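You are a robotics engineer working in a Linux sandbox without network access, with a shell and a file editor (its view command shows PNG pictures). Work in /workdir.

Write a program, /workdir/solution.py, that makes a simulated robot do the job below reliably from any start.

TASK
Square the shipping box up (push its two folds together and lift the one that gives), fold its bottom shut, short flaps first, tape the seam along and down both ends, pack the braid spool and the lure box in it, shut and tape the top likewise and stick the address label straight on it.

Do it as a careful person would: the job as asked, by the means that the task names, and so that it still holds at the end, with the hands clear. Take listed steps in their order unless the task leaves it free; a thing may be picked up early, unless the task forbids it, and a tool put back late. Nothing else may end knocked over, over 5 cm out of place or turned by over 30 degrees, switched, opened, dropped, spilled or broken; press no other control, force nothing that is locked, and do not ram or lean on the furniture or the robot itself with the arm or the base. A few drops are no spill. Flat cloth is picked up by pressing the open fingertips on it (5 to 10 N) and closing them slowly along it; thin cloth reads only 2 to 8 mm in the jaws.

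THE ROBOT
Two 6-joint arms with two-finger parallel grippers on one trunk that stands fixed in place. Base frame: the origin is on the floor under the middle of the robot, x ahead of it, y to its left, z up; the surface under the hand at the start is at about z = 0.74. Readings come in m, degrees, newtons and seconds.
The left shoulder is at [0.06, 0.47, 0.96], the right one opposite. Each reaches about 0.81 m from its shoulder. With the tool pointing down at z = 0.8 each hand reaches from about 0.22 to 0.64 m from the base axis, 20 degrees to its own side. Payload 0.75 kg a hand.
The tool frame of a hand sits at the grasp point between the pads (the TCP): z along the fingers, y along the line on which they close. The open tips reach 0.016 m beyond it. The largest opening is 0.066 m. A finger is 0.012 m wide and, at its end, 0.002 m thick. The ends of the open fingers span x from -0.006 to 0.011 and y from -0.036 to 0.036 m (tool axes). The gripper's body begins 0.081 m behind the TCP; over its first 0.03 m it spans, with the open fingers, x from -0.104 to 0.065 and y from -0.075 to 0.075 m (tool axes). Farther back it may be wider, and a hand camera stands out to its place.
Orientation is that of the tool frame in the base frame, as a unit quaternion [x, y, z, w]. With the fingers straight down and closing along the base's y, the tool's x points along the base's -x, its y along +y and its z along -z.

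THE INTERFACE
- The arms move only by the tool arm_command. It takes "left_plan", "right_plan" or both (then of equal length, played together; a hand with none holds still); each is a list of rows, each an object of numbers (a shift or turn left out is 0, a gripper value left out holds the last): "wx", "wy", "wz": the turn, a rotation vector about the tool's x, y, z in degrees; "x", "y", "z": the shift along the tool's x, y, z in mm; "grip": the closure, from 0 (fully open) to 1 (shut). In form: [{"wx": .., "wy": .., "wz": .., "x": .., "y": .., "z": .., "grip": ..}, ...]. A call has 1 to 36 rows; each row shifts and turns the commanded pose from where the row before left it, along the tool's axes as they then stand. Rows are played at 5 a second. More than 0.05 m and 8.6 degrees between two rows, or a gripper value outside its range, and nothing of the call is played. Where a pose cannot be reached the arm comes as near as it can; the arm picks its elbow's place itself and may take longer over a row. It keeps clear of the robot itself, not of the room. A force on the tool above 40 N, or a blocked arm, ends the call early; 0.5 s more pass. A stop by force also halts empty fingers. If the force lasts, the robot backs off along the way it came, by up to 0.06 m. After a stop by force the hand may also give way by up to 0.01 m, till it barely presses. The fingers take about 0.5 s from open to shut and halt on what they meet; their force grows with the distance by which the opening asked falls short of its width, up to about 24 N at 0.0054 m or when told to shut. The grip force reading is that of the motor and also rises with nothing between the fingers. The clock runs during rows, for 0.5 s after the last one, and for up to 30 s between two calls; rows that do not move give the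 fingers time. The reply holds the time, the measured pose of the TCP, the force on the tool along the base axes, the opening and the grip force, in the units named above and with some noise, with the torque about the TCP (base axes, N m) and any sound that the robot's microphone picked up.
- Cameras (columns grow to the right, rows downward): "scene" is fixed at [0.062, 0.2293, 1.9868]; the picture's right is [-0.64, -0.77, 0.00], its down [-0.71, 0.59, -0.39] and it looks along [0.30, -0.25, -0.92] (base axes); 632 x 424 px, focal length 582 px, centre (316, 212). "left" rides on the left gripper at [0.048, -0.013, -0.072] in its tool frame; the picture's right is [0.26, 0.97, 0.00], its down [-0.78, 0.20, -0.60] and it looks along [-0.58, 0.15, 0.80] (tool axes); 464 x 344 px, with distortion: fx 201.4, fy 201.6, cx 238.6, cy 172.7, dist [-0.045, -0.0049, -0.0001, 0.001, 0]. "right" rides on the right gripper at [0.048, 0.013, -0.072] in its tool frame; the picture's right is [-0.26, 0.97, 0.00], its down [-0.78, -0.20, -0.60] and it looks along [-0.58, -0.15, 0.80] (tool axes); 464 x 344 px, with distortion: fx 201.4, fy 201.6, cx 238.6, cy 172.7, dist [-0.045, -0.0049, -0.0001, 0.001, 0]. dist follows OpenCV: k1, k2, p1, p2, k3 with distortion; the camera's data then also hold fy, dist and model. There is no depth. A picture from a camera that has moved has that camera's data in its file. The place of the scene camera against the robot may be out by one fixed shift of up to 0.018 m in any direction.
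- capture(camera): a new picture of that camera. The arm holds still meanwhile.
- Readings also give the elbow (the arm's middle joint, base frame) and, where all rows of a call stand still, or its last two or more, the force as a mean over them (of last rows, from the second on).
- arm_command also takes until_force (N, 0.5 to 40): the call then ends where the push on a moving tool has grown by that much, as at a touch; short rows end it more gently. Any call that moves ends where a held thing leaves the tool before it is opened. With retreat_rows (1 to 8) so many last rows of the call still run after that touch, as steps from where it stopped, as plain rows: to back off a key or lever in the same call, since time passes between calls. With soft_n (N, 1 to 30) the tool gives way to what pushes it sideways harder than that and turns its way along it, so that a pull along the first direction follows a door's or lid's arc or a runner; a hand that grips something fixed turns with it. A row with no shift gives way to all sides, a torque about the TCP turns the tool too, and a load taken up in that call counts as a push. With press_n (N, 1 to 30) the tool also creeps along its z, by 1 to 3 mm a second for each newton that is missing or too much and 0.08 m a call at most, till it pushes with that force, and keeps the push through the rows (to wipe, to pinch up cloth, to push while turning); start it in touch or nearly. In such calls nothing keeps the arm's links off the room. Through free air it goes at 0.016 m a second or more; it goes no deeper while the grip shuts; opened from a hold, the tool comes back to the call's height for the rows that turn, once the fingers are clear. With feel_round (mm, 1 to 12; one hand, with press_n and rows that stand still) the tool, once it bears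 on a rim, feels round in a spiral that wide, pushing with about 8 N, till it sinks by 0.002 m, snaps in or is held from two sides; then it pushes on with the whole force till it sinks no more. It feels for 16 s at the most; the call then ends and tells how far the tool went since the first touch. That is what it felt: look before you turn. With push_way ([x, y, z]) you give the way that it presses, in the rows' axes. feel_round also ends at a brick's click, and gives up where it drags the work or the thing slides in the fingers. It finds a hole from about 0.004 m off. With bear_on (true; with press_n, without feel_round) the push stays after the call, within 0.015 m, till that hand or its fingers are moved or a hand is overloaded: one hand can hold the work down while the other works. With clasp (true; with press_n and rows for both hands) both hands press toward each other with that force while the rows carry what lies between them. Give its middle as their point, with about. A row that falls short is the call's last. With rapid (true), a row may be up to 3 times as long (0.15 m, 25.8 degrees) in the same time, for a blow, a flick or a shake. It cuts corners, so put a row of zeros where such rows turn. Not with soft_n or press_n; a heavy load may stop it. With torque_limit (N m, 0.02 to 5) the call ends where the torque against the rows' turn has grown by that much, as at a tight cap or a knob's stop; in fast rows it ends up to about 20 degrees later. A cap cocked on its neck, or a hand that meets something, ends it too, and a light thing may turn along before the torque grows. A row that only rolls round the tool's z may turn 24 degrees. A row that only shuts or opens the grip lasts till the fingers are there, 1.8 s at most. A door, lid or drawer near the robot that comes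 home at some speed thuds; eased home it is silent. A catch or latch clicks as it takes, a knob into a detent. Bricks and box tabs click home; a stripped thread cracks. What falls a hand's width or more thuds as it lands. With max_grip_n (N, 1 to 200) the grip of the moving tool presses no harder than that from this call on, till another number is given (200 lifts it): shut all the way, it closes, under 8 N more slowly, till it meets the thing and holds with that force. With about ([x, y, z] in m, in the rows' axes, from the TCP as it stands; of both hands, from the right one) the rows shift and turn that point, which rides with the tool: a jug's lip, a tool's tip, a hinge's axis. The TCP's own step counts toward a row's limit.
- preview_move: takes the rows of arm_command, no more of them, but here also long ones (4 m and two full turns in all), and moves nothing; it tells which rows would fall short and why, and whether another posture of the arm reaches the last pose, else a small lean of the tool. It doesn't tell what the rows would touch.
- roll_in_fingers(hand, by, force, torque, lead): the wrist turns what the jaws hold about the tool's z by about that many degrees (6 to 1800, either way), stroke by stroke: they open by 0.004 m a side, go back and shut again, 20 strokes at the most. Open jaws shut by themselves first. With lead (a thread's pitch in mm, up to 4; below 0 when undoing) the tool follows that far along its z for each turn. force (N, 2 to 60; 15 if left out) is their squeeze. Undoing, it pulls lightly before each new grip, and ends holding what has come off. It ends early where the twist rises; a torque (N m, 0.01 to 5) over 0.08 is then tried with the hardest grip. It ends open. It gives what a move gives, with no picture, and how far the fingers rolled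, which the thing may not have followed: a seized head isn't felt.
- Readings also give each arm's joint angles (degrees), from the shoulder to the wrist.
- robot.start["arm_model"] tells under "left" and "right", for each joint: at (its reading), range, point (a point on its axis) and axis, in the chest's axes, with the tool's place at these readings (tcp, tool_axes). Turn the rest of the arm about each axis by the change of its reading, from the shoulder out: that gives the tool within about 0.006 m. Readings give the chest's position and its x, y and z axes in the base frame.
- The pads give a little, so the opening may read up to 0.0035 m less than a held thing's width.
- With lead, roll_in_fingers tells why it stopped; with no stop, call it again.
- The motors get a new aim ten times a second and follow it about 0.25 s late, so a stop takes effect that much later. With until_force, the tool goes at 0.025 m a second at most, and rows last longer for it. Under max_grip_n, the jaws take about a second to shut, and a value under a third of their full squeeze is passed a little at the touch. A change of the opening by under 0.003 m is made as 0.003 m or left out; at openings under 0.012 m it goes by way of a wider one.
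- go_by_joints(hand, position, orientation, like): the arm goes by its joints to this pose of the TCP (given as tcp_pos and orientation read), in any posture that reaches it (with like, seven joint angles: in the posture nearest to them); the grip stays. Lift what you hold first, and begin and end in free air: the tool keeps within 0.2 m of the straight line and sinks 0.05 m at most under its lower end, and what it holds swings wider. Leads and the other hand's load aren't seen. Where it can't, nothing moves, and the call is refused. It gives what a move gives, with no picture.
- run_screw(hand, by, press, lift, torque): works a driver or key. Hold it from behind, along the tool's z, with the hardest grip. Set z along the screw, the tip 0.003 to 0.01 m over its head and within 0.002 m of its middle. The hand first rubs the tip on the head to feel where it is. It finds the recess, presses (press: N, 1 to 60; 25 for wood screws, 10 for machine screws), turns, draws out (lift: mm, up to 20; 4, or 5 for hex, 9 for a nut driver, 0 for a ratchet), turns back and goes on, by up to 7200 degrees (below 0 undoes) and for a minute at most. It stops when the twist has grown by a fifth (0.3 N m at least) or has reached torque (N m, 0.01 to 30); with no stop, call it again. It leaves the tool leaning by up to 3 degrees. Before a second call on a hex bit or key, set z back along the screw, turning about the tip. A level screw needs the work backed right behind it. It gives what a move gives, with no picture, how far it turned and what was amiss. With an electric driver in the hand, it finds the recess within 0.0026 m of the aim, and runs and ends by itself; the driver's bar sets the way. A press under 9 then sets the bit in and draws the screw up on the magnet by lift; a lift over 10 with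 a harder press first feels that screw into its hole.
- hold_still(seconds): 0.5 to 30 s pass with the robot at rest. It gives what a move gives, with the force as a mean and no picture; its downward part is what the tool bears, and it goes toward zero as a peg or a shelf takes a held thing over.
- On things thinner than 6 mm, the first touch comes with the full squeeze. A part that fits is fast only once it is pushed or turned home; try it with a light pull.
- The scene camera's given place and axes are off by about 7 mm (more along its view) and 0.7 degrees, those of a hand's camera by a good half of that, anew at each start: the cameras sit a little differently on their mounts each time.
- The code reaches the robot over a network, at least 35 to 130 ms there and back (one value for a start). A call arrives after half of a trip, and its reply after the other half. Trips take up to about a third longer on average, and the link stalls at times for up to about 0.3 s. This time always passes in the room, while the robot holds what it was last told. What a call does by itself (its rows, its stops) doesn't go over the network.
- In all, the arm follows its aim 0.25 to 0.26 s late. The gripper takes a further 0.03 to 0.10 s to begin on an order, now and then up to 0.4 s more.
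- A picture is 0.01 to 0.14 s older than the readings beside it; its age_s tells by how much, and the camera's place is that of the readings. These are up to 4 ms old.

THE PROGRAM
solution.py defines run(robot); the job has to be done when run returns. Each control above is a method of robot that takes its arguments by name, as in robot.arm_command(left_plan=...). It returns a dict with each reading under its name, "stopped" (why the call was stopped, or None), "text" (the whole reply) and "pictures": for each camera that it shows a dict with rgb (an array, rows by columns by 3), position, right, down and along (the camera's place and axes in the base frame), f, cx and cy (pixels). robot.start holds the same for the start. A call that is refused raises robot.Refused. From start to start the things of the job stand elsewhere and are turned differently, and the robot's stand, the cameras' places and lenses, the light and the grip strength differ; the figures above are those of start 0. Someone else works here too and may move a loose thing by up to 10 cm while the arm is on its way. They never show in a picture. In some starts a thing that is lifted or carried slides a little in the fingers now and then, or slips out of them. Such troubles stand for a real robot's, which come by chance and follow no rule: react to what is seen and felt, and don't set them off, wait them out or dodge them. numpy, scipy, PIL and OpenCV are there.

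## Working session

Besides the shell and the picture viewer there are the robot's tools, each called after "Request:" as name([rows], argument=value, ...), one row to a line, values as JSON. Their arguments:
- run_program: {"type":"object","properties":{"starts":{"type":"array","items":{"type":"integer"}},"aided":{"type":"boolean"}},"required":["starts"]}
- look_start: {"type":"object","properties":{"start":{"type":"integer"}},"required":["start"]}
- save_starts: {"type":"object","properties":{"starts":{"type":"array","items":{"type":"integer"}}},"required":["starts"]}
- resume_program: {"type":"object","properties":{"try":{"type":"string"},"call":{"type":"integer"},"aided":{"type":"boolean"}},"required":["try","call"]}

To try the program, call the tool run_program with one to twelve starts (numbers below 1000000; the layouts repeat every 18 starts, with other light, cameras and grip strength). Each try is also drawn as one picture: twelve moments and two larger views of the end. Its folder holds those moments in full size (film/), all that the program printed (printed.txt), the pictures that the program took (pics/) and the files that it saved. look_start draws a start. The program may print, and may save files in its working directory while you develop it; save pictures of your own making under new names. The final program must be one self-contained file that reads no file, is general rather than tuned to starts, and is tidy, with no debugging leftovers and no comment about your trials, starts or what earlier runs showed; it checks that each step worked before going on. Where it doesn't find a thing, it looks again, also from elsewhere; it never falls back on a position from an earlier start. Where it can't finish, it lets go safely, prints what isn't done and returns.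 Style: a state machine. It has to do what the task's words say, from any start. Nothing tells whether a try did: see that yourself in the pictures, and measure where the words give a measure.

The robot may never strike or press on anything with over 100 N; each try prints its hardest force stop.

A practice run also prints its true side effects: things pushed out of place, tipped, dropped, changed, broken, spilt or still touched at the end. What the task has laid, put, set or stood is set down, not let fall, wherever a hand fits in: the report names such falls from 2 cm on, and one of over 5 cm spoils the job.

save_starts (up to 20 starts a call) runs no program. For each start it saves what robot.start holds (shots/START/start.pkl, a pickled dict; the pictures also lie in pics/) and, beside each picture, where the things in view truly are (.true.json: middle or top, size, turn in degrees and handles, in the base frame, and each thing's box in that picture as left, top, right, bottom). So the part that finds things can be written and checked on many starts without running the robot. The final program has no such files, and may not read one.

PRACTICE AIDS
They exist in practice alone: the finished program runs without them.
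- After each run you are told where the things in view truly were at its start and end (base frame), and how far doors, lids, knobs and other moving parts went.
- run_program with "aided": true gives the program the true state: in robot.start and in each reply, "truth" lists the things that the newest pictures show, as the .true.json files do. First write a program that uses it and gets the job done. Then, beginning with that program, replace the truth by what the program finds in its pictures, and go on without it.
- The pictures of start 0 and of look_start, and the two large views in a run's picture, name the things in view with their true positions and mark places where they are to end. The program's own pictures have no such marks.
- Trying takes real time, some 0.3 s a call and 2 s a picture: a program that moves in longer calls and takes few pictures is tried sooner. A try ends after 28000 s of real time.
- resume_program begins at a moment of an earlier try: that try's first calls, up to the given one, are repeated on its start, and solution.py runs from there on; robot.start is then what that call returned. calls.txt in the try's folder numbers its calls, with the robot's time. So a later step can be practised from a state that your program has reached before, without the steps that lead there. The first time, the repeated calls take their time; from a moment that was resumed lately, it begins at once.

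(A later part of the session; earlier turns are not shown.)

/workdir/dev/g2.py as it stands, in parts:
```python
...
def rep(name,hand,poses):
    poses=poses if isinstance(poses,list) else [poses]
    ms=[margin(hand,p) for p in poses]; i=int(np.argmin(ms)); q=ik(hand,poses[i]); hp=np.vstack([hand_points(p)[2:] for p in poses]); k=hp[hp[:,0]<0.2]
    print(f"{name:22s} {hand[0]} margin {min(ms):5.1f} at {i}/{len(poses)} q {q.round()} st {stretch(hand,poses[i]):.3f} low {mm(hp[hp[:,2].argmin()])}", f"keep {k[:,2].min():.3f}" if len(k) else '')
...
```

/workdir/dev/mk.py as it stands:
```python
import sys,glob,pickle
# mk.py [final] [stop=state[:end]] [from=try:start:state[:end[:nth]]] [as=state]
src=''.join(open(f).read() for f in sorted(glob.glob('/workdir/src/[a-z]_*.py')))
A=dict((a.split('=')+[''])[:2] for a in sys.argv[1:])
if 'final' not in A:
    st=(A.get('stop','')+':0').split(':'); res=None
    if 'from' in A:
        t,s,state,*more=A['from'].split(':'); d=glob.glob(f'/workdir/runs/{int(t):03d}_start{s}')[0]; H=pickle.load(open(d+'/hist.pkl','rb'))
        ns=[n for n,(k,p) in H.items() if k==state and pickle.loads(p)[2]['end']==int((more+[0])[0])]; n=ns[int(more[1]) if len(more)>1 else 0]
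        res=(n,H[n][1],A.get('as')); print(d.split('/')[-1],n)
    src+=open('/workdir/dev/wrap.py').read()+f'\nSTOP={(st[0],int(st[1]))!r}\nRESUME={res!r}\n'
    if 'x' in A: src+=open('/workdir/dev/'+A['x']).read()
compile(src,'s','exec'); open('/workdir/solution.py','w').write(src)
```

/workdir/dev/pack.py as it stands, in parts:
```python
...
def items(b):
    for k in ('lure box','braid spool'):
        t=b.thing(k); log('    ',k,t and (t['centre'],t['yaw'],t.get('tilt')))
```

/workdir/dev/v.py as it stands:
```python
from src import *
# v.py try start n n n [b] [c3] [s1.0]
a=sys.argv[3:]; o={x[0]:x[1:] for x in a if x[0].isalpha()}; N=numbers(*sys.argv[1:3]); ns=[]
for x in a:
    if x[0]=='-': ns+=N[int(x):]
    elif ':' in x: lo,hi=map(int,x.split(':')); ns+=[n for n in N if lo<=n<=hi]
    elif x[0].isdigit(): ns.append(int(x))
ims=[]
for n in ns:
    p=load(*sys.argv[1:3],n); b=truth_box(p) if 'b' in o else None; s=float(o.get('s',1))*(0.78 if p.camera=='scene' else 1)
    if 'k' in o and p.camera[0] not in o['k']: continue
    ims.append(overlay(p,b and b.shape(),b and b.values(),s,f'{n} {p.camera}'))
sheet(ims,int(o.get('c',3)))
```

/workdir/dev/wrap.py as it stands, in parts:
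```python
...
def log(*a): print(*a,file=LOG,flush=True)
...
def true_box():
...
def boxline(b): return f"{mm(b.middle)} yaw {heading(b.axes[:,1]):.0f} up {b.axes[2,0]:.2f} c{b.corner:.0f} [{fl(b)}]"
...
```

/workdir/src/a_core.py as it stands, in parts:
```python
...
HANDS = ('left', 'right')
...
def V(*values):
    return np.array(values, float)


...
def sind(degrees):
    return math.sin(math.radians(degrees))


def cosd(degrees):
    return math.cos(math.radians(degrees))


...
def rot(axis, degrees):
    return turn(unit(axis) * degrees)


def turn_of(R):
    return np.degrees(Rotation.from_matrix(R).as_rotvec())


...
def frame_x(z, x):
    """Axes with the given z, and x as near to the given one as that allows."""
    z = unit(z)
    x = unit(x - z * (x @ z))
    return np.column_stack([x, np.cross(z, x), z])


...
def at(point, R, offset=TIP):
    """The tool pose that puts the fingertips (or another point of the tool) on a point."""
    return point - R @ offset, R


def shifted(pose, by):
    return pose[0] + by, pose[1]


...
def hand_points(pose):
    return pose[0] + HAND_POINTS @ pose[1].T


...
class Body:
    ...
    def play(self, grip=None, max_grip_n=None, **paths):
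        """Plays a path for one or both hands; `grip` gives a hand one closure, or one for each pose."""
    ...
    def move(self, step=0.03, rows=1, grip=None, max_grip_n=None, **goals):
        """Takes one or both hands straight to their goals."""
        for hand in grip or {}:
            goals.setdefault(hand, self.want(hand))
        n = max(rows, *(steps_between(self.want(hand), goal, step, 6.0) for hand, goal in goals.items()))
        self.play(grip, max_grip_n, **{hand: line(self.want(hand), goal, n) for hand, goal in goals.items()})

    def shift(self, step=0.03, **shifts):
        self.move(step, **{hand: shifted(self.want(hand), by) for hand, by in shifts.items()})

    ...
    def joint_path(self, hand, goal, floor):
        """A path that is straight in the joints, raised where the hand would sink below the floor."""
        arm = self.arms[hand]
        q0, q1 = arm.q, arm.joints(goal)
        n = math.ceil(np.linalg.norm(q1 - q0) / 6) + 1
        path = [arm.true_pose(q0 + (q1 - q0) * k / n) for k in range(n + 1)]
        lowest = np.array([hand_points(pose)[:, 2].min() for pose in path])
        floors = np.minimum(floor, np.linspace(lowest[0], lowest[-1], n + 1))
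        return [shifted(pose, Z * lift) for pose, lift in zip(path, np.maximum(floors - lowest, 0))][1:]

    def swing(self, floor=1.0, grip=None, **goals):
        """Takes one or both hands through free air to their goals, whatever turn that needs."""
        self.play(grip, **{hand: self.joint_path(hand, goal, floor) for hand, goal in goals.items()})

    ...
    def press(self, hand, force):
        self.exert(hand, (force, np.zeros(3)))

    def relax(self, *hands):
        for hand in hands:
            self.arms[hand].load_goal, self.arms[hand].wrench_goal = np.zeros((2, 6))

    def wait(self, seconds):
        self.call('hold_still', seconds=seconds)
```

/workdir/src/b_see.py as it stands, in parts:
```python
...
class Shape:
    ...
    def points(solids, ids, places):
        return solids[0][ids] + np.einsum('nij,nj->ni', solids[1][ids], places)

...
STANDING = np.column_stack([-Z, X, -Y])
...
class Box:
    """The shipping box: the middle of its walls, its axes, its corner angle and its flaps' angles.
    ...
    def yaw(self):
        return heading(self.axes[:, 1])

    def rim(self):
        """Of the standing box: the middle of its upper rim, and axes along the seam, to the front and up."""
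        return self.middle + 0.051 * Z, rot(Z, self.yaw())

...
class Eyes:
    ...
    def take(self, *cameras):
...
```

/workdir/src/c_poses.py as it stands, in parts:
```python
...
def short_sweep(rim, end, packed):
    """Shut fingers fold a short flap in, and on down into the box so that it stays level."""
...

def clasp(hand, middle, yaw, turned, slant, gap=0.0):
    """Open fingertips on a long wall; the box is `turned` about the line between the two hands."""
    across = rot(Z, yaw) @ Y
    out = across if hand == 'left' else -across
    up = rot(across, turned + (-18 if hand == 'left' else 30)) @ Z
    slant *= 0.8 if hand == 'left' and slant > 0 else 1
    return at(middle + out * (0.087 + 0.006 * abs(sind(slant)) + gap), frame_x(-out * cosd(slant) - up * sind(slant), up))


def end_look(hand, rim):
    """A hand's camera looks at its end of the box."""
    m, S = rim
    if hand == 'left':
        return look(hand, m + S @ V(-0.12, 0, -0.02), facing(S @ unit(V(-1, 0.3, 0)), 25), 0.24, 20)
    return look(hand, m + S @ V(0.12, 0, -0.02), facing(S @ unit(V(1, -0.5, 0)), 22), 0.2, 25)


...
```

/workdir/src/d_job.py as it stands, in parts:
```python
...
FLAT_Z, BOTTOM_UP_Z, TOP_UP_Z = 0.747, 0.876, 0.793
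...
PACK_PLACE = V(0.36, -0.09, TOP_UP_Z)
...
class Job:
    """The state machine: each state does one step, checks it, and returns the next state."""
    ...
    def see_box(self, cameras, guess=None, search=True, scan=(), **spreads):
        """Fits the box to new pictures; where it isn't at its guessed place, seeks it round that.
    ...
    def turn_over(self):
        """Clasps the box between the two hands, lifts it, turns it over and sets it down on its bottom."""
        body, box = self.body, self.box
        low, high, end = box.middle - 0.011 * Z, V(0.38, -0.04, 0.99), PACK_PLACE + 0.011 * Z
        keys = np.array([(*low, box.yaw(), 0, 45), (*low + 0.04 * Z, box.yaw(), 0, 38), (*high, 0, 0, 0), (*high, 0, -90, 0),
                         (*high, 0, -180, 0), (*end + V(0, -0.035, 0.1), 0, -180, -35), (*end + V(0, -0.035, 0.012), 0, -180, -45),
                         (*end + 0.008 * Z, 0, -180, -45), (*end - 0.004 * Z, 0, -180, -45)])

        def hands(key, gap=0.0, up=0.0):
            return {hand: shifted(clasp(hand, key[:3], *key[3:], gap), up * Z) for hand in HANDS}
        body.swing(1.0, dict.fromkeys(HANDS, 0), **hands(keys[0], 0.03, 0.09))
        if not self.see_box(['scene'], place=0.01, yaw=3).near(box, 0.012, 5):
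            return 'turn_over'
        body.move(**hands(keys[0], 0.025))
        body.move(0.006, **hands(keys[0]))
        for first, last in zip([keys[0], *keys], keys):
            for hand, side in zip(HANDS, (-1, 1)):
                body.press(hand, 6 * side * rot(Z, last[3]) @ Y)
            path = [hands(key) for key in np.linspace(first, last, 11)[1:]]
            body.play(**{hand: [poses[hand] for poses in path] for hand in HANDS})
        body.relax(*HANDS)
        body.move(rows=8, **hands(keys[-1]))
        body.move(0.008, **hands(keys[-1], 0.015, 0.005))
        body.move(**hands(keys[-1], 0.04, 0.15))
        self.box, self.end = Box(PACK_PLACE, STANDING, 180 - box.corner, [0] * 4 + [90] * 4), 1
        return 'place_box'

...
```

View /tmp/a.png

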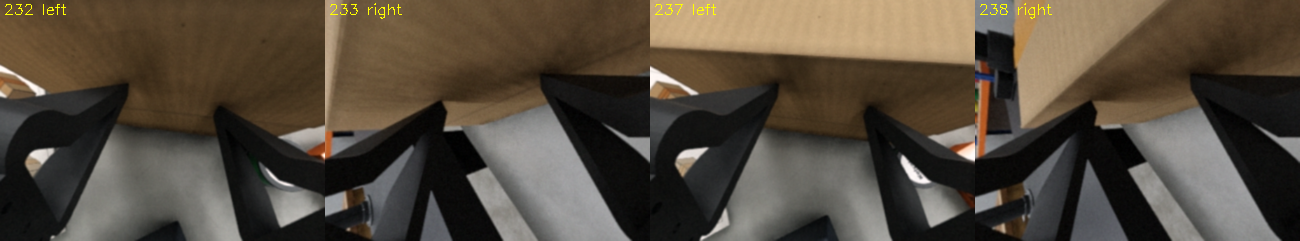

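```bash
cd /workdir && grep -v ' cap ' runs/061_start4/log.txt | cut -c1-62 | sed -n 25,39p | paste - - - | cut -c1-175; cat > dev/x1.py <<'E'
def clasp2(hand, middle, yaw, rho, slant, gap=0.0):
    across = rot(Z, yaw) @ Y
    out = across if hand == 'left' else -across
    up = rot(across, rho) @ Z
    return at(middle + out * (0.087 + 0.006 * abs(sind(slant)) + gap), frame_x(-out * cosd(slant) - up * sind(slant), up))
def exp(self):
    body=self.body; was=None
    for force,L,Rr,g in ((6,(-18,33),(30,20),0),(6,(-18,33),(30,8),0),(6,(162,-36),(-150,-40),0),(6,(162,-20),(-150,-20),0),(6,(162,-20),(-150,0),0)):
        box=self.box if not was else self.see_box(['scene'],place=0.01,yaw=3)
        log('VARIANT',force,L,Rr)
        def hands(gap=0.0,up=0.0): return {h:shifted(clasp2(h,box.middle+0.005*Z,box.yaw(),*s,gap),up*Z) for h,s in zip(HANDS,(L,Rr))}
        if was!=L[0]:
            if was: body.shift(left=0.15*Z,right=0.15*Z)
            body.swing(1.0,dict.fromkeys(HANDS,g),**hands(0.03,0.12))
        body.move(**hands(0.025)); body.move(0.006,**hands())
        for hand,side in zip(HANDS,(-1,1)): body.press(hand,force*side*rot(Z,box.yaw())@Y)
        body.move(rows=8,**hands())
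        body.move(0.004,**hands(0,0.025)); log('   LIFT',boxline(true_box()),turn_of(true_box().axes@box.axes.T).round(1))
        body.move(0.004,**hands()); body.relax(*HANDS); body.move(rows=8,**hands()); body.move(0.01,**hands(0.025)); was=L[0]
Job.exp=exp
E
python3 dev/mk.py from=85:0:turn_over as=exp x=x1.py
```

```text
#199  l 387 68 972 e 7 5 -18 F 6 12 -5 w66 |q -33 24 113 -115 	#199  r 385 -148 998 e 5 -4 8 F -2 -15 0 w66 |q 22 19 122 107 	    BOX[0.412, 0.042, 0.967] y-91 t73 babof=90 fb
#201  l 381 64 970 e 1 1 -20 F 4 11 -4 w66 |q -33 24 113 -115 	#201  r 380 -145 998 e 0 -2 8 F -4 -14 1 w66 |q 22 19 122 107 	    BOX[0.397, 0.042, 0.991] y-16 t75 babof=90 fb
#203  l 351 0 890 e -9 -4 -18 F -4 12 1 w66 |q -45 26 105 -94 	#203  r 357 -198 915 e -7 6 8 F -6 -8 2 w66 |q 15 22 117 71 72	    BOX[0.316, -0.018, 0.859] y4 t78 babof=90 fbo
#205  l 350 -1 809 e -9 -5 -15 F -2 10 3 w66 |q -46 36 104 -10	#205  r 359 -197 832 e -6 7 9 F -5 -9 4 w66 |q 16 34 114 70 67	    BOX[0.332, -0.011, 0.816] y0 t77 babof=90 fbo
#207  l 350 -1 789 e -10 -4 -15 F -1 10 1 w66 |q -46 39 103 -1	#207  r 360 -196 814 e -4 7 11 F -6 -11 4 w66 |q 16 37 113 72 	    BOX[0.337, -0.009, 0.805] y-1 t78 babof=90 fb
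085_start0 226
```

Request:
resume_program(try="085_start0", call=226, aided=true)

```text
start 0: the program ran to its end; ended at 562 s after 44 calls; force stops 0; side effects: none; picture: runs/087_start0/film.png
truly, at the start (base frame, m): shipping box middle [0.4, -0.09, 0.742], turned -90.0 degrees; braid spool middle [0.358, 0.067, 0.76], turned -87.0 degrees; shipping box inside top [0.355, -0.09, 0.828], turned -90.0 degrees; lure box middle [0.29, 0.14, 0.757], turned -87.0 degrees; address label middle [0.52, 0.14, 0.815], turned -90.0 degrees; shipping box front bottom flap middle [0.306, -0.09, 0.742], turned to 0.0 degrees (shut 90.0, open 0.0); shipping box left bottom flap middle [0.31, -0.055, 0.749], turned to 0.0 degrees (shut 90.0, open 0.0); shipping box back bottom flap middle [0.306, -0.26, 0.752], turned to 0.0 degrees (shut 90.0, open 0.0); shipping box left wall middle [0.4, -0.055, 0.749], turned to 2.0 degrees (shut 90.0, open 0.0); shipping box back wall middle [0.4, -0.26, 0.752], turned to 178.0 degrees (shut 90.0, open 0.0); shipping box front top flap middle [0.494, -0.09, 0.742], turned to 0.0 degrees (shut 90.0, open 0.0); shipping box left top flap middle [0.49, -0.055, 0.749], turned to 0.0 degrees (shut 90.0, open 0.0); shipping box back top flap middle [0.494, -0.26, 0.752], turned to 0.0 degrees (shut 90.0, open 0.0); label feeder middle [0.546, 0.14, 0.777], turned -90.0 degrees; red tape gun middle [0.414, -0.491, 0.769], turned 10.0 degrees; leaflet middle [0.734, -0.175, 0.873], turned -90.0 degrees
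truly, at the end (base frame, m): shipping box middle [0.449, -0.013, 0.876], turned 147.0 degrees; braid spool middle [0.362, 0.077, 0.76], turned -85.0 degrees; shipping box inside top [0.402, -0.086, 0.921], turned 147.0 degrees; lure box middle [0.29, 0.14, 0.757], turned -87.0 degrees; address label middle [0.52, 0.14, 0.815], turned -90.0 degrees; shipping box back wall middle [0.35, -0.156, 0.876], turned to 92.3 degrees (shut 90.0, open 0.0); shipping box front bottom flap middle [0.426, -0.05, 0.927], turned to 90.2 degrees (shut 90.0, open 0.0); shipping box back bottom flap middle [0.373, -0.12, 0.927], turned to 90.1 degrees (shut 90.0, open 0.0); shipping box back top flap middle [0.35, -0.156, 0.783], turned to 0.1 degrees (shut 90.0, open 0.0); shipping box front top flap middle [0.449, -0.014, 0.783], turned to 0.3 degrees (shut 90.0, open 0.0); shipping box left bottom flap middle [0.467, -0.126, 0.923], turned to 89.9 degrees (shut 90.0, open 0.0); shipping box right bottom flap middle [0.333, -0.043, 0.923], turned to 89.9 degrees (shut 90.0, open 0.0); label feeder middle [0.546, 0.14, 0.777], turned -90.0 degrees; shipping box right wall middle [0.297, -0.019, 0.876], turned to 87.7 degrees (shut 90.0, open 0.0); shipping box left wall middle [0.502, -0.151, 0.876], turned to 87.7 degrees (shut 90.0, open 0.0); shipping box right top flap middle [0.297, -0.019, 0.787], turned to 0.0 degrees (shut 90.0, open 0.0)
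truly, parts that move: shipping box front bottom flap turns from 90 (shut) to 0 (open) degrees: 0 at the start, 0 to 90.3 on the way, 90.2 at the end; shipping box left bottom flap turns from 90 (shut) to 0 (open) degrees: 0 at the start, 0 to 90 on the way, 89.9 at the end; shipping box back bottom flap turns from 90 (shut) to 0 (open) degrees: 0 at the start, 0 to 90.2 on the way, 90.1 at the end; shipping box left wall turns from 90 (shut) to 0 (open) degrees: 2 at the start, 2 to 87.7 on the way, 87.7 at the end; shipping box back wall turns from 90 (shut) to 0 (open) degrees: 178 at the start, 92.3 to 178 on the way, 92.3 at the end; shipping box front top flap turns from 90 (shut) to 0 (open) degrees: 0 at the start, 0 to 1.5 on the way, 0.3 at the end; shipping box left top flap turns from 90 (shut) to 0 (open) degrees: 0 at the start, -0.1 to 0 on the way, -0.1 at the end; shipping box back top flap turns from 90 (shut) to 0 (open) degrees: 0 at the start, -1 to 0.9 on the way, 0.1 at the end
```

```bash
cd /workdir && C=210 dev/G 87 0 VARIANT 100 | sed 's/ w6[0-9.]* g[0-9]*//g' | grep -B1 'LIFT\|!!' | cut -c1-120; grep VARI runs/087*/log.txt
```

```text
#232 t492 |l 449 -5 907 e 4 4 -7 F 9 7 -3 |r 333 -185 910 e -2 1 -1 F -3 -8 -6 || 398 -95 876 yaw -33 c88 [90 90 90 90]
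   LIFT 398 -95 876 yaw -33 c88 [90 90 90 90] [0.  0.  0.7]
--
#240 t504 |l 451 -3 906 e 3 2 -8 F 6 9 -4 |r 333 -180 903 e -4 1 -5 F -2 -6 -9 || 397 -90 897 yaw -33 c88 [90 90 90 90]
   LIFT 397 -90 897 yaw -33 c88 [90 90 90 90] [-0.6  0.6  0.3]
--
#251 t532 |l 444 -4 907 e -3 -2 -8 F 6 7 -5 |r 337 -178 912 e -4 0 -3 F -5 -8 -5 || 398 -91 876 yaw -33 c88 [90 90 90 90
   LIFT 398 -91 876 yaw -33 c88 [90 90 90 90] [ 0.   0.  -0.2]
--
#259 t544 |l 448 0 901 e 0 2 -10 F 7 10 -4 |r 336 -176 911 e -2 2 0 F -2 -6 -6 || 400 -88 876 yaw -33 c88 [90 90 90 90]
   LIFT 400 -88 876 yaw -33 c88 [90 90 90 90] [0.  0.  0.3]
--
#267 t557 |l 447 2 900 e -2 1 -11 F 4 8 -4 |r 335 -174 900 e -3 0 -6 F -3 -7 -9 || 400 -87 899 yaw -33 c88 [90 90 90 90]
   LIFT 400 -87 899 yaw -33 c88 [90 90 90 90] [-0.6  0.6 -0.3]
VARIANT 6 (-18, 33) (30, 20)
VARIANT 6 (-18, 33) (30, 8)
VARIANT 6 (162, -36) (-150, -40)
VARIANT 6 (162, -20) (-150, -20)
VARIANT 6 (162, -20) (-150, 0)
```

```bash
cd /workdir && python3 - <<'E'
s=open('src/c_poses.py').read()
a=s.index("def clasp("); b=s.index("def end_look(")
s=s[:a]+'''def clasp(hand, key, gap=0.0):
    """Open fingertips on a long wall. The key gives the point between the hands, the box's yaw, its turn
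    about the line between the hands, and each hand's slant. Only tips that stand nearly square grip the card."""
    across = rot(Z, key[3]) @ Y
    out, roll, slant = (across, -18, key[5]) if hand == 'left' else (-across, 30, key[6])
    up = rot(across, key[4] + roll) @ Z
    point = key[:3] + out * (0.087 + gap) + (0.006 * out + 0.02 * Z * (hand == 'left')) * abs(sind(slant))
    return at(point, frame_x(-out * cosd(slant) - up * sind(slant), up))


'''+s[b:]
open('src/c_poses.py','w').write(s)
s=open('src/d_job.py').read()
a=s.index("        low, high, end = box.middle - 0.011"); b=s.index("        body.swing(1.0, dict.fromkeys(HANDS, 0), **hands(keys[0]")
s=s[:a]+'''        low, high, end = box.middle - 0.019 * Z, V(0.38, -0.04, 0.99), PACK_PLACE + 0.019 * Z
        keys = np.array([(*low, box.yaw(), 0, 36, 6), (*low + 0.02 * Z, box.yaw(), 0, 34, 0), (*low + 0.09 * Z, box.yaw(), 0, 10, 0),
                         (*high, 0, 0, 0, 0), (*high, 0, -90, 0, 0), (*high, 0, -180, 0, 0),
                         (*end + V(0, -0.025, 0.085), 0, -180, 0, 0), (*end + V(0, -0.025, 0.025), 0, -180, -30, 0),
                         (*end + 0.012 * Z, 0, -180, -36, -3), (*end - 0.004 * Z, 0, -180, -38, -8)])

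        def hands(key, gap=0.0, up=0.0):
            return {hand: shifted(clasp(hand, key, gap), up * Z) for hand in HANDS}
'''+s[b:]
open('src/d_job.py','w').write(s)
E
cat > dev/g3.py <<'E'
from src import *
exec(open('g2.py').read().split('\nfor z')[0])
box=Box((0.395,-0.115,BOTTOM_UP_Z),rot(Z,-38)@STANDING)
s=open('../src/d_job.py').read(); a=s.index("        low, high, end ="); exec('if 1:\n'+s[a:s.index("        def hands",a)])
for a,b in zip(keys,keys[1:]):
    for h in HANDS: rep(str(b[3:]),h,[clasp(h,k) for k in np.linspace(a,b,9)])
E
cd dev; python3 g3.py | cut -c1-130; cd ..; python3 dev/mk.py from=85:0:turn_over stop=fetch_gun:1
```

```text
[-38.   0.  34.   0.]  l margin   2.8 at 8/9 q [-37.  61.  39. -59.  76. -66.] st 0.589 low 536 96 844 
[-38.   0.  34.   0.]  r margin   9.0 at 8/9 q [ 38.  34. 152. 166.  95.  29.] st 0.206 low 239 -271 761 keep 0.790
[-38.   0.  10.   0.]  l margin  -5.0 at 8/9 q [-34.  73.  18. -80.  91. -71.] st 0.615 low 539 84 858 
[-38.   0.  10.   0.]  r margin   8.9 at 3/9 q [ 38.  26. 153. 166.  89.  30.] st 0.197 low 241 -258 769 keep 0.794
[0. 0. 0. 0.]          l margin  -5.0 at 0/9 q [-34.  73.  18. -80.  91. -71.] st 0.615 low 537 61 860 
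[0. 0. 0. 0.]          r margin   9.3 at 0/9 q [ 38.  13. 155. 166.  78.  33.] st 0.189 low 241 -258 839 keep 0.864
[  0. -90.   0.   0.]  l margin  46.0 at 0/9 q [ -33.   24.  113. -115.   68.  -20.] st 0.382 low 390 168 878 
[  0. -90.   0.   0.]  r margin  49.4 at 0/9 q [ 22.  19. 122. 107.  77.  67.] st 0.346 low 384 -248 877 
[   0. -180.    0.    0.] l margin  15.0 at 8/9 q [ -33.   24.  113. -115.   68.  160.] st 0.382 low 403 153 919 
[   0. -180.    0.    0.] r margin  49.4 at 0/9 q [ 22.  19. 122. 107.  77. -23.] st 0.346 low 463 -248 913 
[   0. -180.    0.    0.] l margin   3.3 at 8/9 q [ -43.   41.  104. -128.   67.  172.] st 0.417 low 356 53 827 
[   0. -180.    0.    0.] r margin  37.8 at 8/9 q [  10.   32.  130.   99.   87. -132.] st 0.311 low 349 -283 828 
[   0. -180.  -30.    0.] l margin   3.3 at 0/9 q [ -43.   41.  104. -128.   67.  172.] st 0.417 low 343 76 824 
[   0. -180.  -30.    0.] r margin  25.6 at 8/9 q [  10.   44.  126.  100.   88. -140.] st 0.328 low 349 -283 768 
[   0. -180.  -36.   -3.] l margin  13.4 at 0/9 q [ -49.   33.  107. -121.   32.  162.] st 0.408 low 338 104 823 
[   0. -180.  -36.   -3.] r margin  24.6 at 8/9 q [  14.   45.  123.  102.   85. -139.] st 0.340 low 351 -262 759 
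[   0. -180.  -38.   -8.] l margin  14.6 at 8/9 q [ -49.   32.  110. -119.   25.  160.] st 0.396 low 326 1 809 
[   0. -180.  -38.   -8.] r margin  24.2 at 8/9 q [  14.   46.  121.   98.   81. -137.] st 0.348 low 355 -267 750 
085_start0 226
```

```bash
cd /workdir && sed -i 's/(across, -18, key\[5\])/(across, -24, key[5])/' src/c_poses.py && sed -i 's/(\*low + 0.09 \* Z, box.yaw(), 0, 10, 0)/(*low + 0.09 * Z, box.yaw() + 10, 0, 15, 0)/' src/d_job.py && cd dev && python3 g3.py | cut -c1-130 | grep ' l ' | head -6 | cut -c1-50; cd ..; python3 dev/mk.py from=85:0:turn_over stop=fetch_gun:1
```

```text
[-38.   0.  34.   0.]  l margin   6.4 at 8/9 q [-3
[-28.   0.  15.   0.]  l margin   6.4 at 0/9 q [-3
[0. 0. 0. 0.]          l margin  13.5 at 0/9 q [-3
[  0. -90.   0.   0.]  l margin  46.0 at 0/9 q [ -
[   0. -180.    0.    0.] l margin   9.0 at 8/9 q 
[   0. -180.    0.    0.] l margin  -2.7 at 8/9 q 
085_start0 226
```

Request:
resume_program(try="085_start0", call=226, aided=true)

```text
start 0: the program ran to its end; ended at 483 s after 2 calls; force stops 1, the hardest at 46 N; side effects: none; picture: runs/088_start0/film.png
truly, at the start (base frame, m): shipping box middle [0.4, -0.09, 0.742], turned -90.0 degrees; braid spool middle [0.358, 0.067, 0.76], turned -87.0 degrees; shipping box inside top [0.355, -0.09, 0.828], turned -90.0 degrees; lure box middle [0.29, 0.14, 0.757], turned -87.0 degrees; address label middle [0.52, 0.14, 0.815], turned -90.0 degrees; shipping box front bottom flap middle [0.306, -0.09, 0.742], turned to 0.0 degrees (shut 90.0, open 0.0); shipping box left bottom flap middle [0.31, -0.055, 0.749], turned to 0.0 degrees (shut 90.0, open 0.0); shipping box back bottom flap middle [0.306, -0.26, 0.752], turned to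 0.0 degrees (shut 90.0, open 0.0); shipping box left wall middle [0.4, -0.055, 0.749], turned to 2.0 degrees (shut 90.0, open 0.0); shipping box back wall middle [0.4, -0.26, 0.752], turned to 178.0 degrees (shut 90.0, open 0.0); shipping box front top flap middle [0.494, -0.09, 0.742], turned to 0.0 degrees (shut 90.0, open 0.0); shipping box left top flap middle [0.49, -0.055, 0.749], turned to 0.0 degrees (shut 90.0, open 0.0); shipping box back top flap middle [0.494, -0.26, 0.752], turned to 0.0 degrees (shut 90.0, open 0.0); label feeder middle [0.546, 0.14, 0.777], turned -90.0 degrees; red tape gun middle [0.414, -0.491, 0.769], turned 10.0 degrees; leaflet middle [0.734, -0.175, 0.873], turned -90.0 degrees
truly, at the end (base frame, m): shipping box middle [0.315, -0.103, 0.918], turned 152.0 degrees; braid spool middle [0.358, 0.068, 0.76], turned -87.0 degrees; shipping box inside top [0.292, -0.146, 0.833], turned 152.0 degrees; lure box middle [0.29, 0.14, 0.757], turned -87.0 degrees; address label middle [0.52, 0.14, 0.815], turned -90.0 degrees; shipping box front top flap middle [0.359, -0.02, 0.912], turned to 1.3 degrees (shut 90.0, open 0.0); shipping box left top flap middle [0.463, -0.085, 0.826], turned to -3.9 degrees (shut 90.0, open 0.0); shipping box front bottom flap middle [0.29, -0.149, 0.877], turned to 90.3 degrees (shut 90.0, open 0.0); shipping box left wall middle [0.418, -0.163, 0.831], turned to 87.7 degrees (shut 90.0, open 0.0); label feeder middle [0.546, 0.14, 0.777], turned -90.0 degrees; shipping box right bottom flap middle [0.219, -0.109, 0.832], turned to 90.0 degrees (shut 90.0, open 0.0); shipping box back top flap middle [0.35, -0.025, 0.742], turned to 2.8 degrees (shut 90.0, open 0.0); shipping box back bottom flap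 middle [0.282, -0.15, 0.79], turned to 90.2 degrees (shut 90.0, open 0.0); shipping box right top flap middle [0.246, 0.031, 0.827], turned to 1.3 degrees (shut 90.0, open 0.0); shipping box right wall middle [0.203, -0.047, 0.831], turned to 87.7 degrees (shut 90.0, open 0.0); shipping box back wall middle [0.305, -0.107, 0.744], turned to 92.3 degrees (shut 90.0, open 0.0)
truly, parts that move: shipping box front bottom flap turns from 90 (shut) to 0 (open) degrees: 0 at the start, 0 to 90.3 on the way, 90.3 at the end; shipping box left bottom flap turns from 90 (shut) to 0 (open) degrees: 0 at the start, 0 to 90 on the way, 90 at the end; shipping box back bottom flap turns from 90 (shut) to 0 (open) degrees: 0 at the start, 0 to 90.2 on the way, 90.2 at the end; shipping box left wall turns from 90 (shut) to 0 (open) degrees: 2 at the start, 2 to 87.7 on the way, 87.7 at the end; shipping box back wall turns from 90 (shut) to 0 (open) degrees: 178 at the start, 92.3 to 178 on the way, 92.3 at the end; shipping box front top flap turns from 90 (shut) to 0 (open) degrees: 0 at the start, 0 to 1.5 on the way, 1.3 at the end; shipping box left top flap turns from 90 (shut) to 0 (open) degrees: 0 at the start, -3.9 to 0 on the way, -3.9 at the end; shipping box back top flap turns from 90 (shut) to 0 (open) degrees: 0 at the start, 0 to 2.8 on the way, 2.8 at the end
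EXC Blocked('stopped in row 26 (right hand): the force on the tool passed its limit at 46 N (the readings are from after the stop); the commanded pose is now the measured one')
```

```bash
cd /workdir && C=250 dev/G 88 0 . 400 | sed 's/ w6[0-9.]* g[0-9]*//g; s/ F [-0-9]* [-0-9]* [-0-9]*//g; s/ \[90 90 90 90\]//' | cut -c1-170 | sed -n 6,62p
```

```text
  File "solution.py", line 1737, in run
    try: job.run()
         ~~~~~~~^^
  File "solution.py", line 1055, in run
    self.state = self.step(self.state)
                 ~~~~~~~~~^^^^^^^^^^^^
  File "solution.py", line 1711, in step
    r=_step(self,state)
  File "solution.py", line 1058, in step
    return getattr(self, state)()
           ~~~~~~~~~~~~~~~~~~~~^^
  File "solution.py", line 1510, in turn_over
    body.swing(1.0, dict.fromkeys(HANDS, 0), **hands(keys[0], 0.03, 0.09))
    ~~~~~~~~~~^^^^^^^^^^^^^^^^^^^^^^^^^^^^^^^^^^^^^^^^^^^^^^^^^^^^^^^^^^^^
  File "solution.py", line 381, in swing
    self.play(grip, **{hand: self.joint_path(hand, goal, floor) for hand, goal in goals.items()})
    ~~~~~~~~~^^^^^^^^^^^^^^^^^^^^^^^^^^^^^^^^^^^^^^^^^^^^^^^^^^^^^^^^^^^^^^^^^^^^^^^^^^^^^^^^^^^^
  File "solution.py", line 354, in play
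    raise Blocked(reply['stopped'] or 'a pose was out of reach')
<run_path>.Blocked: stopped in row 26 (right hand): the force on the tool passed its limit at 46 N (the readings are from after the stop); the commanded pose is now the m
```

```bash
cd /workdir && sed -i 's/(across, -24, key\[5\])/(across, -12, key[5])/' src/c_poses.py && python3 - <<'E'
s=open('src/a_core.py').read()
a=s.index("        lowest = np.array([hand_points(pose)"); b=s.index("        return [shifted(pose, Z * lift)")
s=s[:a]+'''        points = np.array([hand_points(pose) for pose in path])
        lowest = points[..., 2].min(1)
        ramps = [lowest[end] + 2 * np.linalg.norm((points - points[end])[..., :2], axis=2).max(1) for end in (0, -1)]
        floors = np.minimum(floor, np.minimum(*ramps))
'''+s[b:]
open('src/a_core.py','w').write(s)
E
cd dev && python3 g3.py | cut -c1-130 | grep ' l ' | head -6 | cut -c1-50 | tr -s ' ' | cut -d']' -f2 | tr '\n' ' '; cd ..; python3 dev/mk.py from=85:0:turn_over stop=fetch_gun:1
cat > dev/H <<'E'
#!/bin/bash
# very compact log
C=300 /workdir/dev/G "$@" | grep -v '^ *File\|^ *[~^]\+$\|^    [a-z].*(' | sed -E 's/ w6[0-9.]* g[0-9]*//g; s/ g[0-9]+//g; s/ F [-0-9]* [-0-9]* [-0-9]*//g; s/ \[90 90 90 90\]//; s/ t[0-9]+ \|/ |/; s/ yaw / y/' | cut -c1-${C:-150}
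E
chmod +x dev/H
```

```text
 l margin -0.9 at 8/9 q [-3  l margin -0.9 at 0/9 q [-3  l margin 10.1 at 0/9 q [-3  l margin 46.0 at 0/9 q [ -  l margin 21.0 at 8/9 q   l margin 9.3 at 8/9 q  085_start0 226
```

Request:
resume_program(try="085_start0", call=226, aided=true)

```text
start 0: the program ran to its end; ended at 695 s after 115 calls; force stops 0; side effects: order carton back top is still touched; order carton front top is still touched; picture: runs/089_start0/film.png
truly, at the start (base frame, m): shipping box middle [0.4, -0.09, 0.742], turned -90.0 degrees; braid spool middle [0.358, 0.067, 0.76], turned -87.0 degrees; shipping box inside top [0.355, -0.09, 0.828], turned -90.0 degrees; lure box middle [0.29, 0.14, 0.757], turned -87.0 degrees; address label middle [0.52, 0.14, 0.815], turned -90.0 degrees; shipping box front bottom flap middle [0.306, -0.09, 0.742], turned to 0.0 degrees (shut 90.0, open 0.0); shipping box left bottom flap middle [0.31, -0.055, 0.749], turned to 0.0 degrees (shut 90.0, open 0.0); shipping box back bottom flap middle [0.306, -0.26, 0.752], turned to 0.0 degrees (shut 90.0, open 0.0); shipping box left wall middle [0.4, -0.055, 0.749], turned to 2.0 degrees (shut 90.0, open 0.0); shipping box back wall middle [0.4, -0.26, 0.752], turned to 178.0 degrees (shut 90.0, open 0.0); shipping box front top flap middle [0.494, -0.09, 0.742], turned to 0.0 degrees (shut 90.0, open 0.0); shipping box left top flap middle [0.49, -0.055, 0.749], turned to 0.0 degrees (shut 90.0, open 0.0); shipping box back top flap middle [0.494, -0.26, 0.752], turned to 0.0 degrees (shut 90.0, open 0.0); label feeder middle [0.546, 0.14, 0.777], turned -90.0 degrees; red tape gun middle [0.414, -0.491, 0.769], turned 10.0 degrees; leaflet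 middle [0.734, -0.175, 0.873], turned -90.0 degrees
truly, at the end (base frame, m): shipping box middle [0.44, -0.048, 0.81], turned -34.0 degrees; braid spool middle [0.404, -0.157, 0.773], turned -126.0 degrees; shipping box inside top [0.394, -0.115, 0.757], turned -34.0 degrees; lure box middle [0.362, -0.099, 0.773], turned -124.0 degrees; address label middle [0.52, 0.14, 0.815], turned -90.0 degrees; shipping box back top flap middle [0.338, -0.206, 0.884], turned to -6.6 degrees (shut 90.0, open 0.0); shipping box front top flap middle [0.433, -0.057, 0.904], turned to 1.8 degrees (shut 90.0, open 0.0); shipping box left top flap middle [0.323, -0.079, 0.863], turned to 69.9 degrees (shut 90.0, open 0.0); shipping box back wall middle [0.347, -0.193, 0.792], turned to 91.8 degrees (shut 90.0, open 0.0); shipping box right top flap middle [0.456, -0.172, 0.861], turned to 71.7 degrees (shut 90.0, open 0.0); shipping box left wall middle [0.293, -0.052, 0.801], turned to 88.2 degrees (shut 90.0, open 0.0); shipping box front bottom flap middle [0.419, -0.079, 0.755], turned to 90.1 degrees (shut 90.0, open 0.0); shipping box left bottom flap middle [0.332, -0.071, 0.755], turned to 89.8 degrees (shut 90.0, open 0.0); shipping box back bottom flap middle [0.374, -0.153, 0.746], turned to 90.1 degrees (shut 90.0, open 0.0); shipping box right wall middle [0.494, -0.189, 0.801], turned to 88.2 degrees (shut 90.0, open 0.0); shipping box right bottom flap middle [0.46, -0.162, 0.754], turned to 89.8 degrees (shut 90.0, open 0.0)
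truly, parts that move: shipping box front bottom flap turns from 90 (shut) to 0 (open) degrees: 0 at the start, 0 to 90.3 on the way, 90.1 at the end; shipping box left bottom flap turns from 90 (shut) to 0 (open) degrees: 0 at the start, 0 to 90 on the way, 89.8 at the end; shipping box back bottom flap turns from 90 (shut) to 0 (open) degrees: 0 at the start, 0 to 90.2 on the way, 90.1 at the end; shipping box left wall turns from 90 (shut) to 0 (open) degrees: 2 at the start, 2 to 88.2 on the way, 88.2 at the end; shipping box back wall turns from 90 (shut) to 0 (open) degrees: 178 at the start, 91.8 to 178 on the way, 91.8 at the end; shipping box front top flap turns from 90 (shut) to 0 (open) degrees: 0 at the start, 0 to 1.8 on the way, 1.8 at the end; shipping box left top flap turns from 90 (shut) to 0 (open) degrees: 0 at the start, -0.1 to 117.1 on the way, 69.9 at the end; shipping box back top flap turns from 90 (shut) to 0 (open) degrees: 0 at the start, -9.6 to 2.8 on the way, -6.6 at the end
EXC Blocked('stopped in row 2 (left hand): the arm was blocked; the commanded pose is now the measured one')
```

```bash
cd /workdir && dev/H 89 0 . 400 | sed -n 5,58p
```

```text
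#230 |l 460 10 880 e 1 -1 2 |r 320 -205 856 e 0 0 -2 || 395 -98 876 y-33 c88
#231 |l 450 -6 876 e 5 4 -2 |r 334 -185 856 e 0 0 -3 || 397 -95 876 y-33 c88
#232 |l 449 -6 875 e 4 4 -3 |r 332 -183 856 e -2 1 -3 || 395 -93 876 y-33 c88
#233 |l 447 -8 888 e 2 2 -9 |r 333 -186 873 e -1 -2 -4 || 397 -98 894 y-34 c88
#234 |l 434 1 948 e 4 2 -8 |r 347 -193 942 e -2 -1 -5 || 395 -95 964 y-23 c88
#235 |l 384 64 985 e 4 1 -5 |r 379 -146 987 e -1 -3 -3 || 386 -40 1007 y-0 c88
#236 |l 380 63 989 e 0 0 -1 |r 385 -147 988 e 5 -4 -2 || 367 -42 984 y0 up -0.01 c88
#237 |l 378 63 984 e -2 0 -6 |r 384 -147 989 e 4 -4 -1 || 390 -40 963 y0 c92 [1 0 0 -0]
#238 |l 357 -11 888 e -3 1 -9 |r 362 -221 897 e 2 -3 0 || 368 -116 869 y-1 c92 [1 0 0 -0]
#239 |l 357 -10 848 e -2 1 -7 |r 361 -219 834 e 1 -1 -3 || 366 -114 804 y-0 c92 [1 0 0 -0]
#240 |l 356 14 836 e -2 1 -9 |r 361 -193 823 e 1 0 -1 || 368 -88 794 y-0 c92 [1 0 0 -0]
#241 |l 358 16 827 e 0 3 -3 |r 363 -192 813 e 1 2 3 || 366 -86 792 y1 c92 [1 0 0 -0]
#242 |l 362 15 827 e 4 2 -3 |r 362 -193 809 e 1 1 -1 || 366 -87 792 y1 c92 [1 0 0 -0]
#243 |l 361 30 830 e 3 1 -5 |r 360 -207 812 e -2 2 -3 || 366 -88 792 y0 c92 [1 0 0 -0]
#244 |l 362 54 975 e 4 1 -5 |r 358 -231 957 e -3 3 -2
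== place_box end 1 at call 244 cpu 1
#245 |l 287 85 1030 e 2 0 -2 |r 320 -228 1092 e -3 0 1
   seen 360 -87 793 y0 c92 [2 0 1 0] ERR -6 1 1 [ 0.  -0.  -0.3] c0 < 0.95 0.95>
#249 |r 298 -518 1081 e -2 2 1 || 366 -88 792 y0 c92 [1 0 0 -0]
== pick_item end 1 at call 249 cpu 5
#250 |l 363 245 1016 e 3 1 -1 || 366 -88 792 y0 c92 [1 0 0 -0]
   thing 352 66 740 0 < 1.00>
   thing 513 138 815 0 < 0.76>
   thing 285 140 740 -87 < 0.91>
#253 |l 351 68 969 e 1 -2 0 || 366 -88 792 y0 c92 [1 0 0 -0]
#254 |l 350 68 846 e 0 -2 1 || 366 -88 792 y0 c92 [1 0 0 -0]
#255 |l 350 68 844 e 0 -2 0
#256 |l 349 71 842 e -1 1 -2
   thing 352 68 740 0 < 1.00>
#258 |l 349 70 814 e -1 -1 0 || 366 -88 793 y0 c92 [1 0 ? -0]
#259 |l 349 70 769 e -1 -1 0
#260 |l 349 70 768 e -2 -1 -2 w50.6 B 357 67 760 y-86 t0
#261 |l 351 71 985 e 0 0 -4 w50.6 B 359 68 978 y-86 t0 || 366 -88 792 y0 c92 [1 0 0 -0]
== place_item end 1 at call 261 cpu 8
#262 |l 392 -18 990 e 1 1 2 w50.6 B 401 -23 983 y-91 t7 || 366 -88 792 y0 c92 [1 0 0 -0]
   seen 360 -88 793 y0 c92 [2 0 1 0] ERR -6 0 1 [ 0.  -0.  -0.1] c0 < 0.72>
#265 |l 392 -110 984 e 1 0 1 w50.6 B 401 -114 977 y-91 t11
#266 |l 394 -110 917 e 3 0 3 w50.6 B 404 -114 909 y-91 t4
#268 |l 393 -112 886 e 2 -1 4 w50.6 B 402 -115 878 y-91 t1 || 366 -88 793 y0 c92 [1 0 0 -0]
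#269 |l 393 -115 859 e 2 -3 3 w50.6 B 402 -118 851 y-90 t1 || 366 -88 792 y0 c92 [1 0 0 -0]
#270 |l 394 -118 839 e 2 -6 9 w50.6 B 403 -121 831 y-91 t2
#271 |l 392 -115 813 e 1 -4 8 w50.6 B 401 -118 804 y-91 t2
#272 |l 389 -110 776 e -2 1 -2 w50.6 B 398 -113 768 y-91 t1
#273 |l 390 -110 776 e -1 1 -2 B 395 -113 766 y-91 t6
#274 |l 393 -112 891 e 1 0 -4 B 394 -113 766 y-91 t6 || 366 -88 793 y0 c92 [1 0 0 -0]
#275 |l 393 -80 969 e 2 1 -5 || 366 -88 792 y0 c92 [1 0 0 -0]
== pick_item end 1 at call 277 cpu 9
#278 |l 361 245 1016 e 1 2 -2 || 366 -88 792 y0 c92 [1 0 0 -0]
   thing 285 140 740 -87 < 0.91>
   thing 513 138 815 0 < 0.75>
#281 |l 288 117 967 e 2 0 -2 || 366 -88 792 y0 c92 [1 0 0 -0]
#282 |l 286 116 843 e 0 0 -2 || 366 -88 792 y0 c92 [1 0 0 -0]
#283 |l 285 116 843 e -1 -1 -2
#284 |l 286 118 842 e 0 1 -2
```

```bash
cd /workdir && dev/H 89 0 '#287' 400 | grep '||\|==\|seen\| L \|!!' | sed 's/ e [-0-9]* [-0-9]* [-0-9]* |r [-0-9 ]* e/ |r e/' | tail -n +2 | cut -c1-125; cd dev; python3 v.py 89 0 257 263 276 285 291 303 kl s0.65 c6
```

```text
#290 |l 285 117 987 e 0 1 -2 w43.9 L 290 141 976 y-87 t0 || 366 -88 792 y0 c92 [1 0 0 -0]
== place_item end 1 at call 290 cpu 11
#291 |l 322 -17 989 e 0 3 1 w43.9 L 328 5 974 y-89 t7 || 366 -88 792 y0 c92 [1 0 0 -0]
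   seen 360 -87 793 y1 c92 [2 0 1 0] ERR -6 1 1 [ 0.  -0.   0.3] c0 < 0.84>
#294 |l 323 -106 987 e 0 2 4 w43.9 L 329 -85 971 y-89 t10
#295 |l 325 -108 917 e 3 1 3 w43.9 L 332 -85 904 y-89 t3
#297 |l 325 -111 886 e 3 0 5 w43.9 L 332 -86 874 y-89 t0 || 366 -88 793 y0 c92 [1 0 0 -0]
#298 |l 322 -112 859 e -1 -2 3 w43.9 L 328 -88 847 y-88 t1 || 366 -88 792 y0 c92 [1 0 0 -0]
#299 |l 322 -112 832 e 0 -1 2 w43.9 L 328 -88 820 y-88 t1
#300 |l 323 -113 806 e 1 -2 2 w43.9 L 329 -88 794 y-89 t1
#301 |l 322 -114 782 e 0 -3 3 w43.9 L 328 -89 769 y-89 t1
#302 |l 321 -113 779 e -1 -2 0 w55.9 B 397 -114 767 y-91 t6 L 328 -89 765 y-89 t0
#303 |l 323 -111 890 e 1 0 -4 w55.9 || 366 -88 793 y0 c92 [1 0 0 -0]
#304 |l 323 -80 972 e 1 -1 -2 || 366 -88 792 y0 c92 [1 0 0 -0]
== shut_top end 1 at call 306 cpu 11
#307 |l 286 89 1029 |r e -3 1 0 || 366 -88 792 y0 c92 [1 0 0 -0]
   seen 360 -87 793 y0 c92 [2 1 1 0] ERR -6 1 1 [ 0.  -0.  -0.2] c-0 < 0.96 0.96>
== fold_short_flaps end 1 at call 310 cpu 15
#311 |l 279 -4 970 e 2 1 3 w52.9 |r 372 -170 969 e -2 2 2 w53.0 || 366 -88 792 y0 c92 [1 0 0 -0]
#313 |l 277 -3 914 e 1 0 2 w2.5 |r 370 -172 914 e -3 1 2 w2.6 || 366 -87 792 y0 c92 [2 0 3 -0]
#314 |l 370 4 915 e 0 2 3 w2.5 |r 349 -190 914 e -3 3 2 w2.6 || 397 -111 793 y-34 c92 [2 0 0 -0]
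#315 |l 372 4 911 e 2 3 -1 w39.5 |r 349 -190 913 e -3 3 1 w39.6 || 397 -110 792 y-35 c92 [1 0 0 -0]
#317 |l 316 61 1031 e 1 1 -1 w39.5 |r 348 -252 1092 e -4 2 2 w39.6 || 397 -111 792 y-35 c92 [1 0 0 -0]
   seen 390 -110 793 y-35 c93 [3 0 2 -1] ERR -7 0 1 [-0. -0. -0.] c0 < 0.97 0.97>
== fold_short_flaps end 1 at call 320 cpu 18
#321 |l 262 -23 971 e 0 -1 3 w0.0 |r 514 -197 972 e -4 2 3 w0.0 || 397 -111 792 y-34 c92 [1 0 0 -0]
#323 |l 327 -69 833 e 3 -3 8 w0.0 |r 453 -152 831 e -2 4 6 w0.0 || 395 -112 792 y-35 c92 [0 120 0 115]
#324 || 395 -112 792 y-35 c92 [0 120 0 117]
#325 |l 312 -54 967 e 2 2 3 w0.0 |r 465 -164 962 e -4 2 -2 w0.0 || 395 -112 792 y-35 c92 [0 72 0 70]
#326 |l 317 64 1030 e 2 -1 -2 w0.0 |r 351 -248 1091 e -2 1 0 w0.0 || 396 -112 792 y-35 c92 [0 72 0 70]
   seen 388 -111 793 y-35 c93 [2 85 1 85] ERR -7 1 1 [-0.  -0.  -0.3] c1 < 0.97 0.97>
== fold_long_flaps end 1 at call 329 cpu 21
#330 |r 350 -188 968 e -3 1 1 w52.5 || 396 -112 792 y-35 c92 [0 72 0 70]
#332 |r 349 -188 912 e -3 1 0 w2.6 || 396 -111 792 y-34 c92 [0 72 0 70]
#334 |l 411 24 923 e 2 1 2 w0.0 |r 335 -208 910 e -3 1 2 w3.4 || 394 -114 798 y-35 c92 [0 72 -10 70]
#337 |l 391 -10 919 e 9 6 1 w0.0 || 394 -114 798 y-35 c92 [1 72 -9 70]
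#338 |l 392 -15 916 e 16 10 3 w0.0 || 394 -115 800 y-35 c92 [1 72 -8 70]
#339 |l 393 -19 910 e 22 13 4 w0.0 || 393 -117 802 y-35 up -0.99 c92 [1 72 -6 70]
#340 |l 394 -24 906 e 28 15 7 w0.0 || 392 -118 804 y-35 up -0.99 c92 [1 72 -4 70]
#341 |l 397 -25 901 e 34 19 11 w0.0 || 393 -121 801 y-34 up -0.99 c92 [2 72 -7 70]
    !! stopped in row 2 (left hand): the arm was blocked; the commanded pose is now the measured one []Traceback (most recent call last):
  File "/workdir/dev/v.py", line 10, in <module>
    p=load(*sys.argv[1:3],n); b=truth_box(p) if 'b' in o else None; s=float(o.get('s',1))*(0.78 if p.camera=='scene' else 1)
  File "/workdir/dev/src.py", line 18, in load
    d=glob.glob(f'/workdir/runs/{int(t):03d}_start{s}')[0]; cam,rgb,f,c,pose,tool,screens,truth=pickle.load(open(f'{d}/p{int(n):04d}.pkl','rb'))
                                                                                                            ~~~~^^^^^^^^^^^^^^^^^^^^^^^^^^^^^^^
FileNotFoundError: [Errno 2] No such file or directory: '/workdir/runs/089_start0/p0291.pkl'
```

```bash
cd /workdir && cat > dev/x1.py <<'E'
def exp(self):
    body,box=self.body,self.box
    paths = {'left': short_sweep(box.rim(), -1, 1)[12:], 'right': short_sweep(box.rim(), 1, 1)[12:]}
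    body.swing(box.middle[2] + 0.16, dict.fromkeys(HANDS, 1), **{hand: shifted(path[0], 0.06 * Z) for hand, path in paths.items()})
    for w in (0,1,3,0,0,0):
        body.play(**paths)
        for _ in range(w): body.wait(30)
        self.eyes.take('scene'); log('IN',w,true_box().flaps[:4])
        body.play(**{h:p[::-1] for h,p in paths.items()}); log('OUT',true_box().flaps[:4])
    body.wait(20); log('OUT',true_box().flaps[:4])
Job.exp=exp
E
python3 dev/mk.py from=89:0:fold_long_flaps:1 as=exp x=x1.py
```

```text
089_start0 329
```

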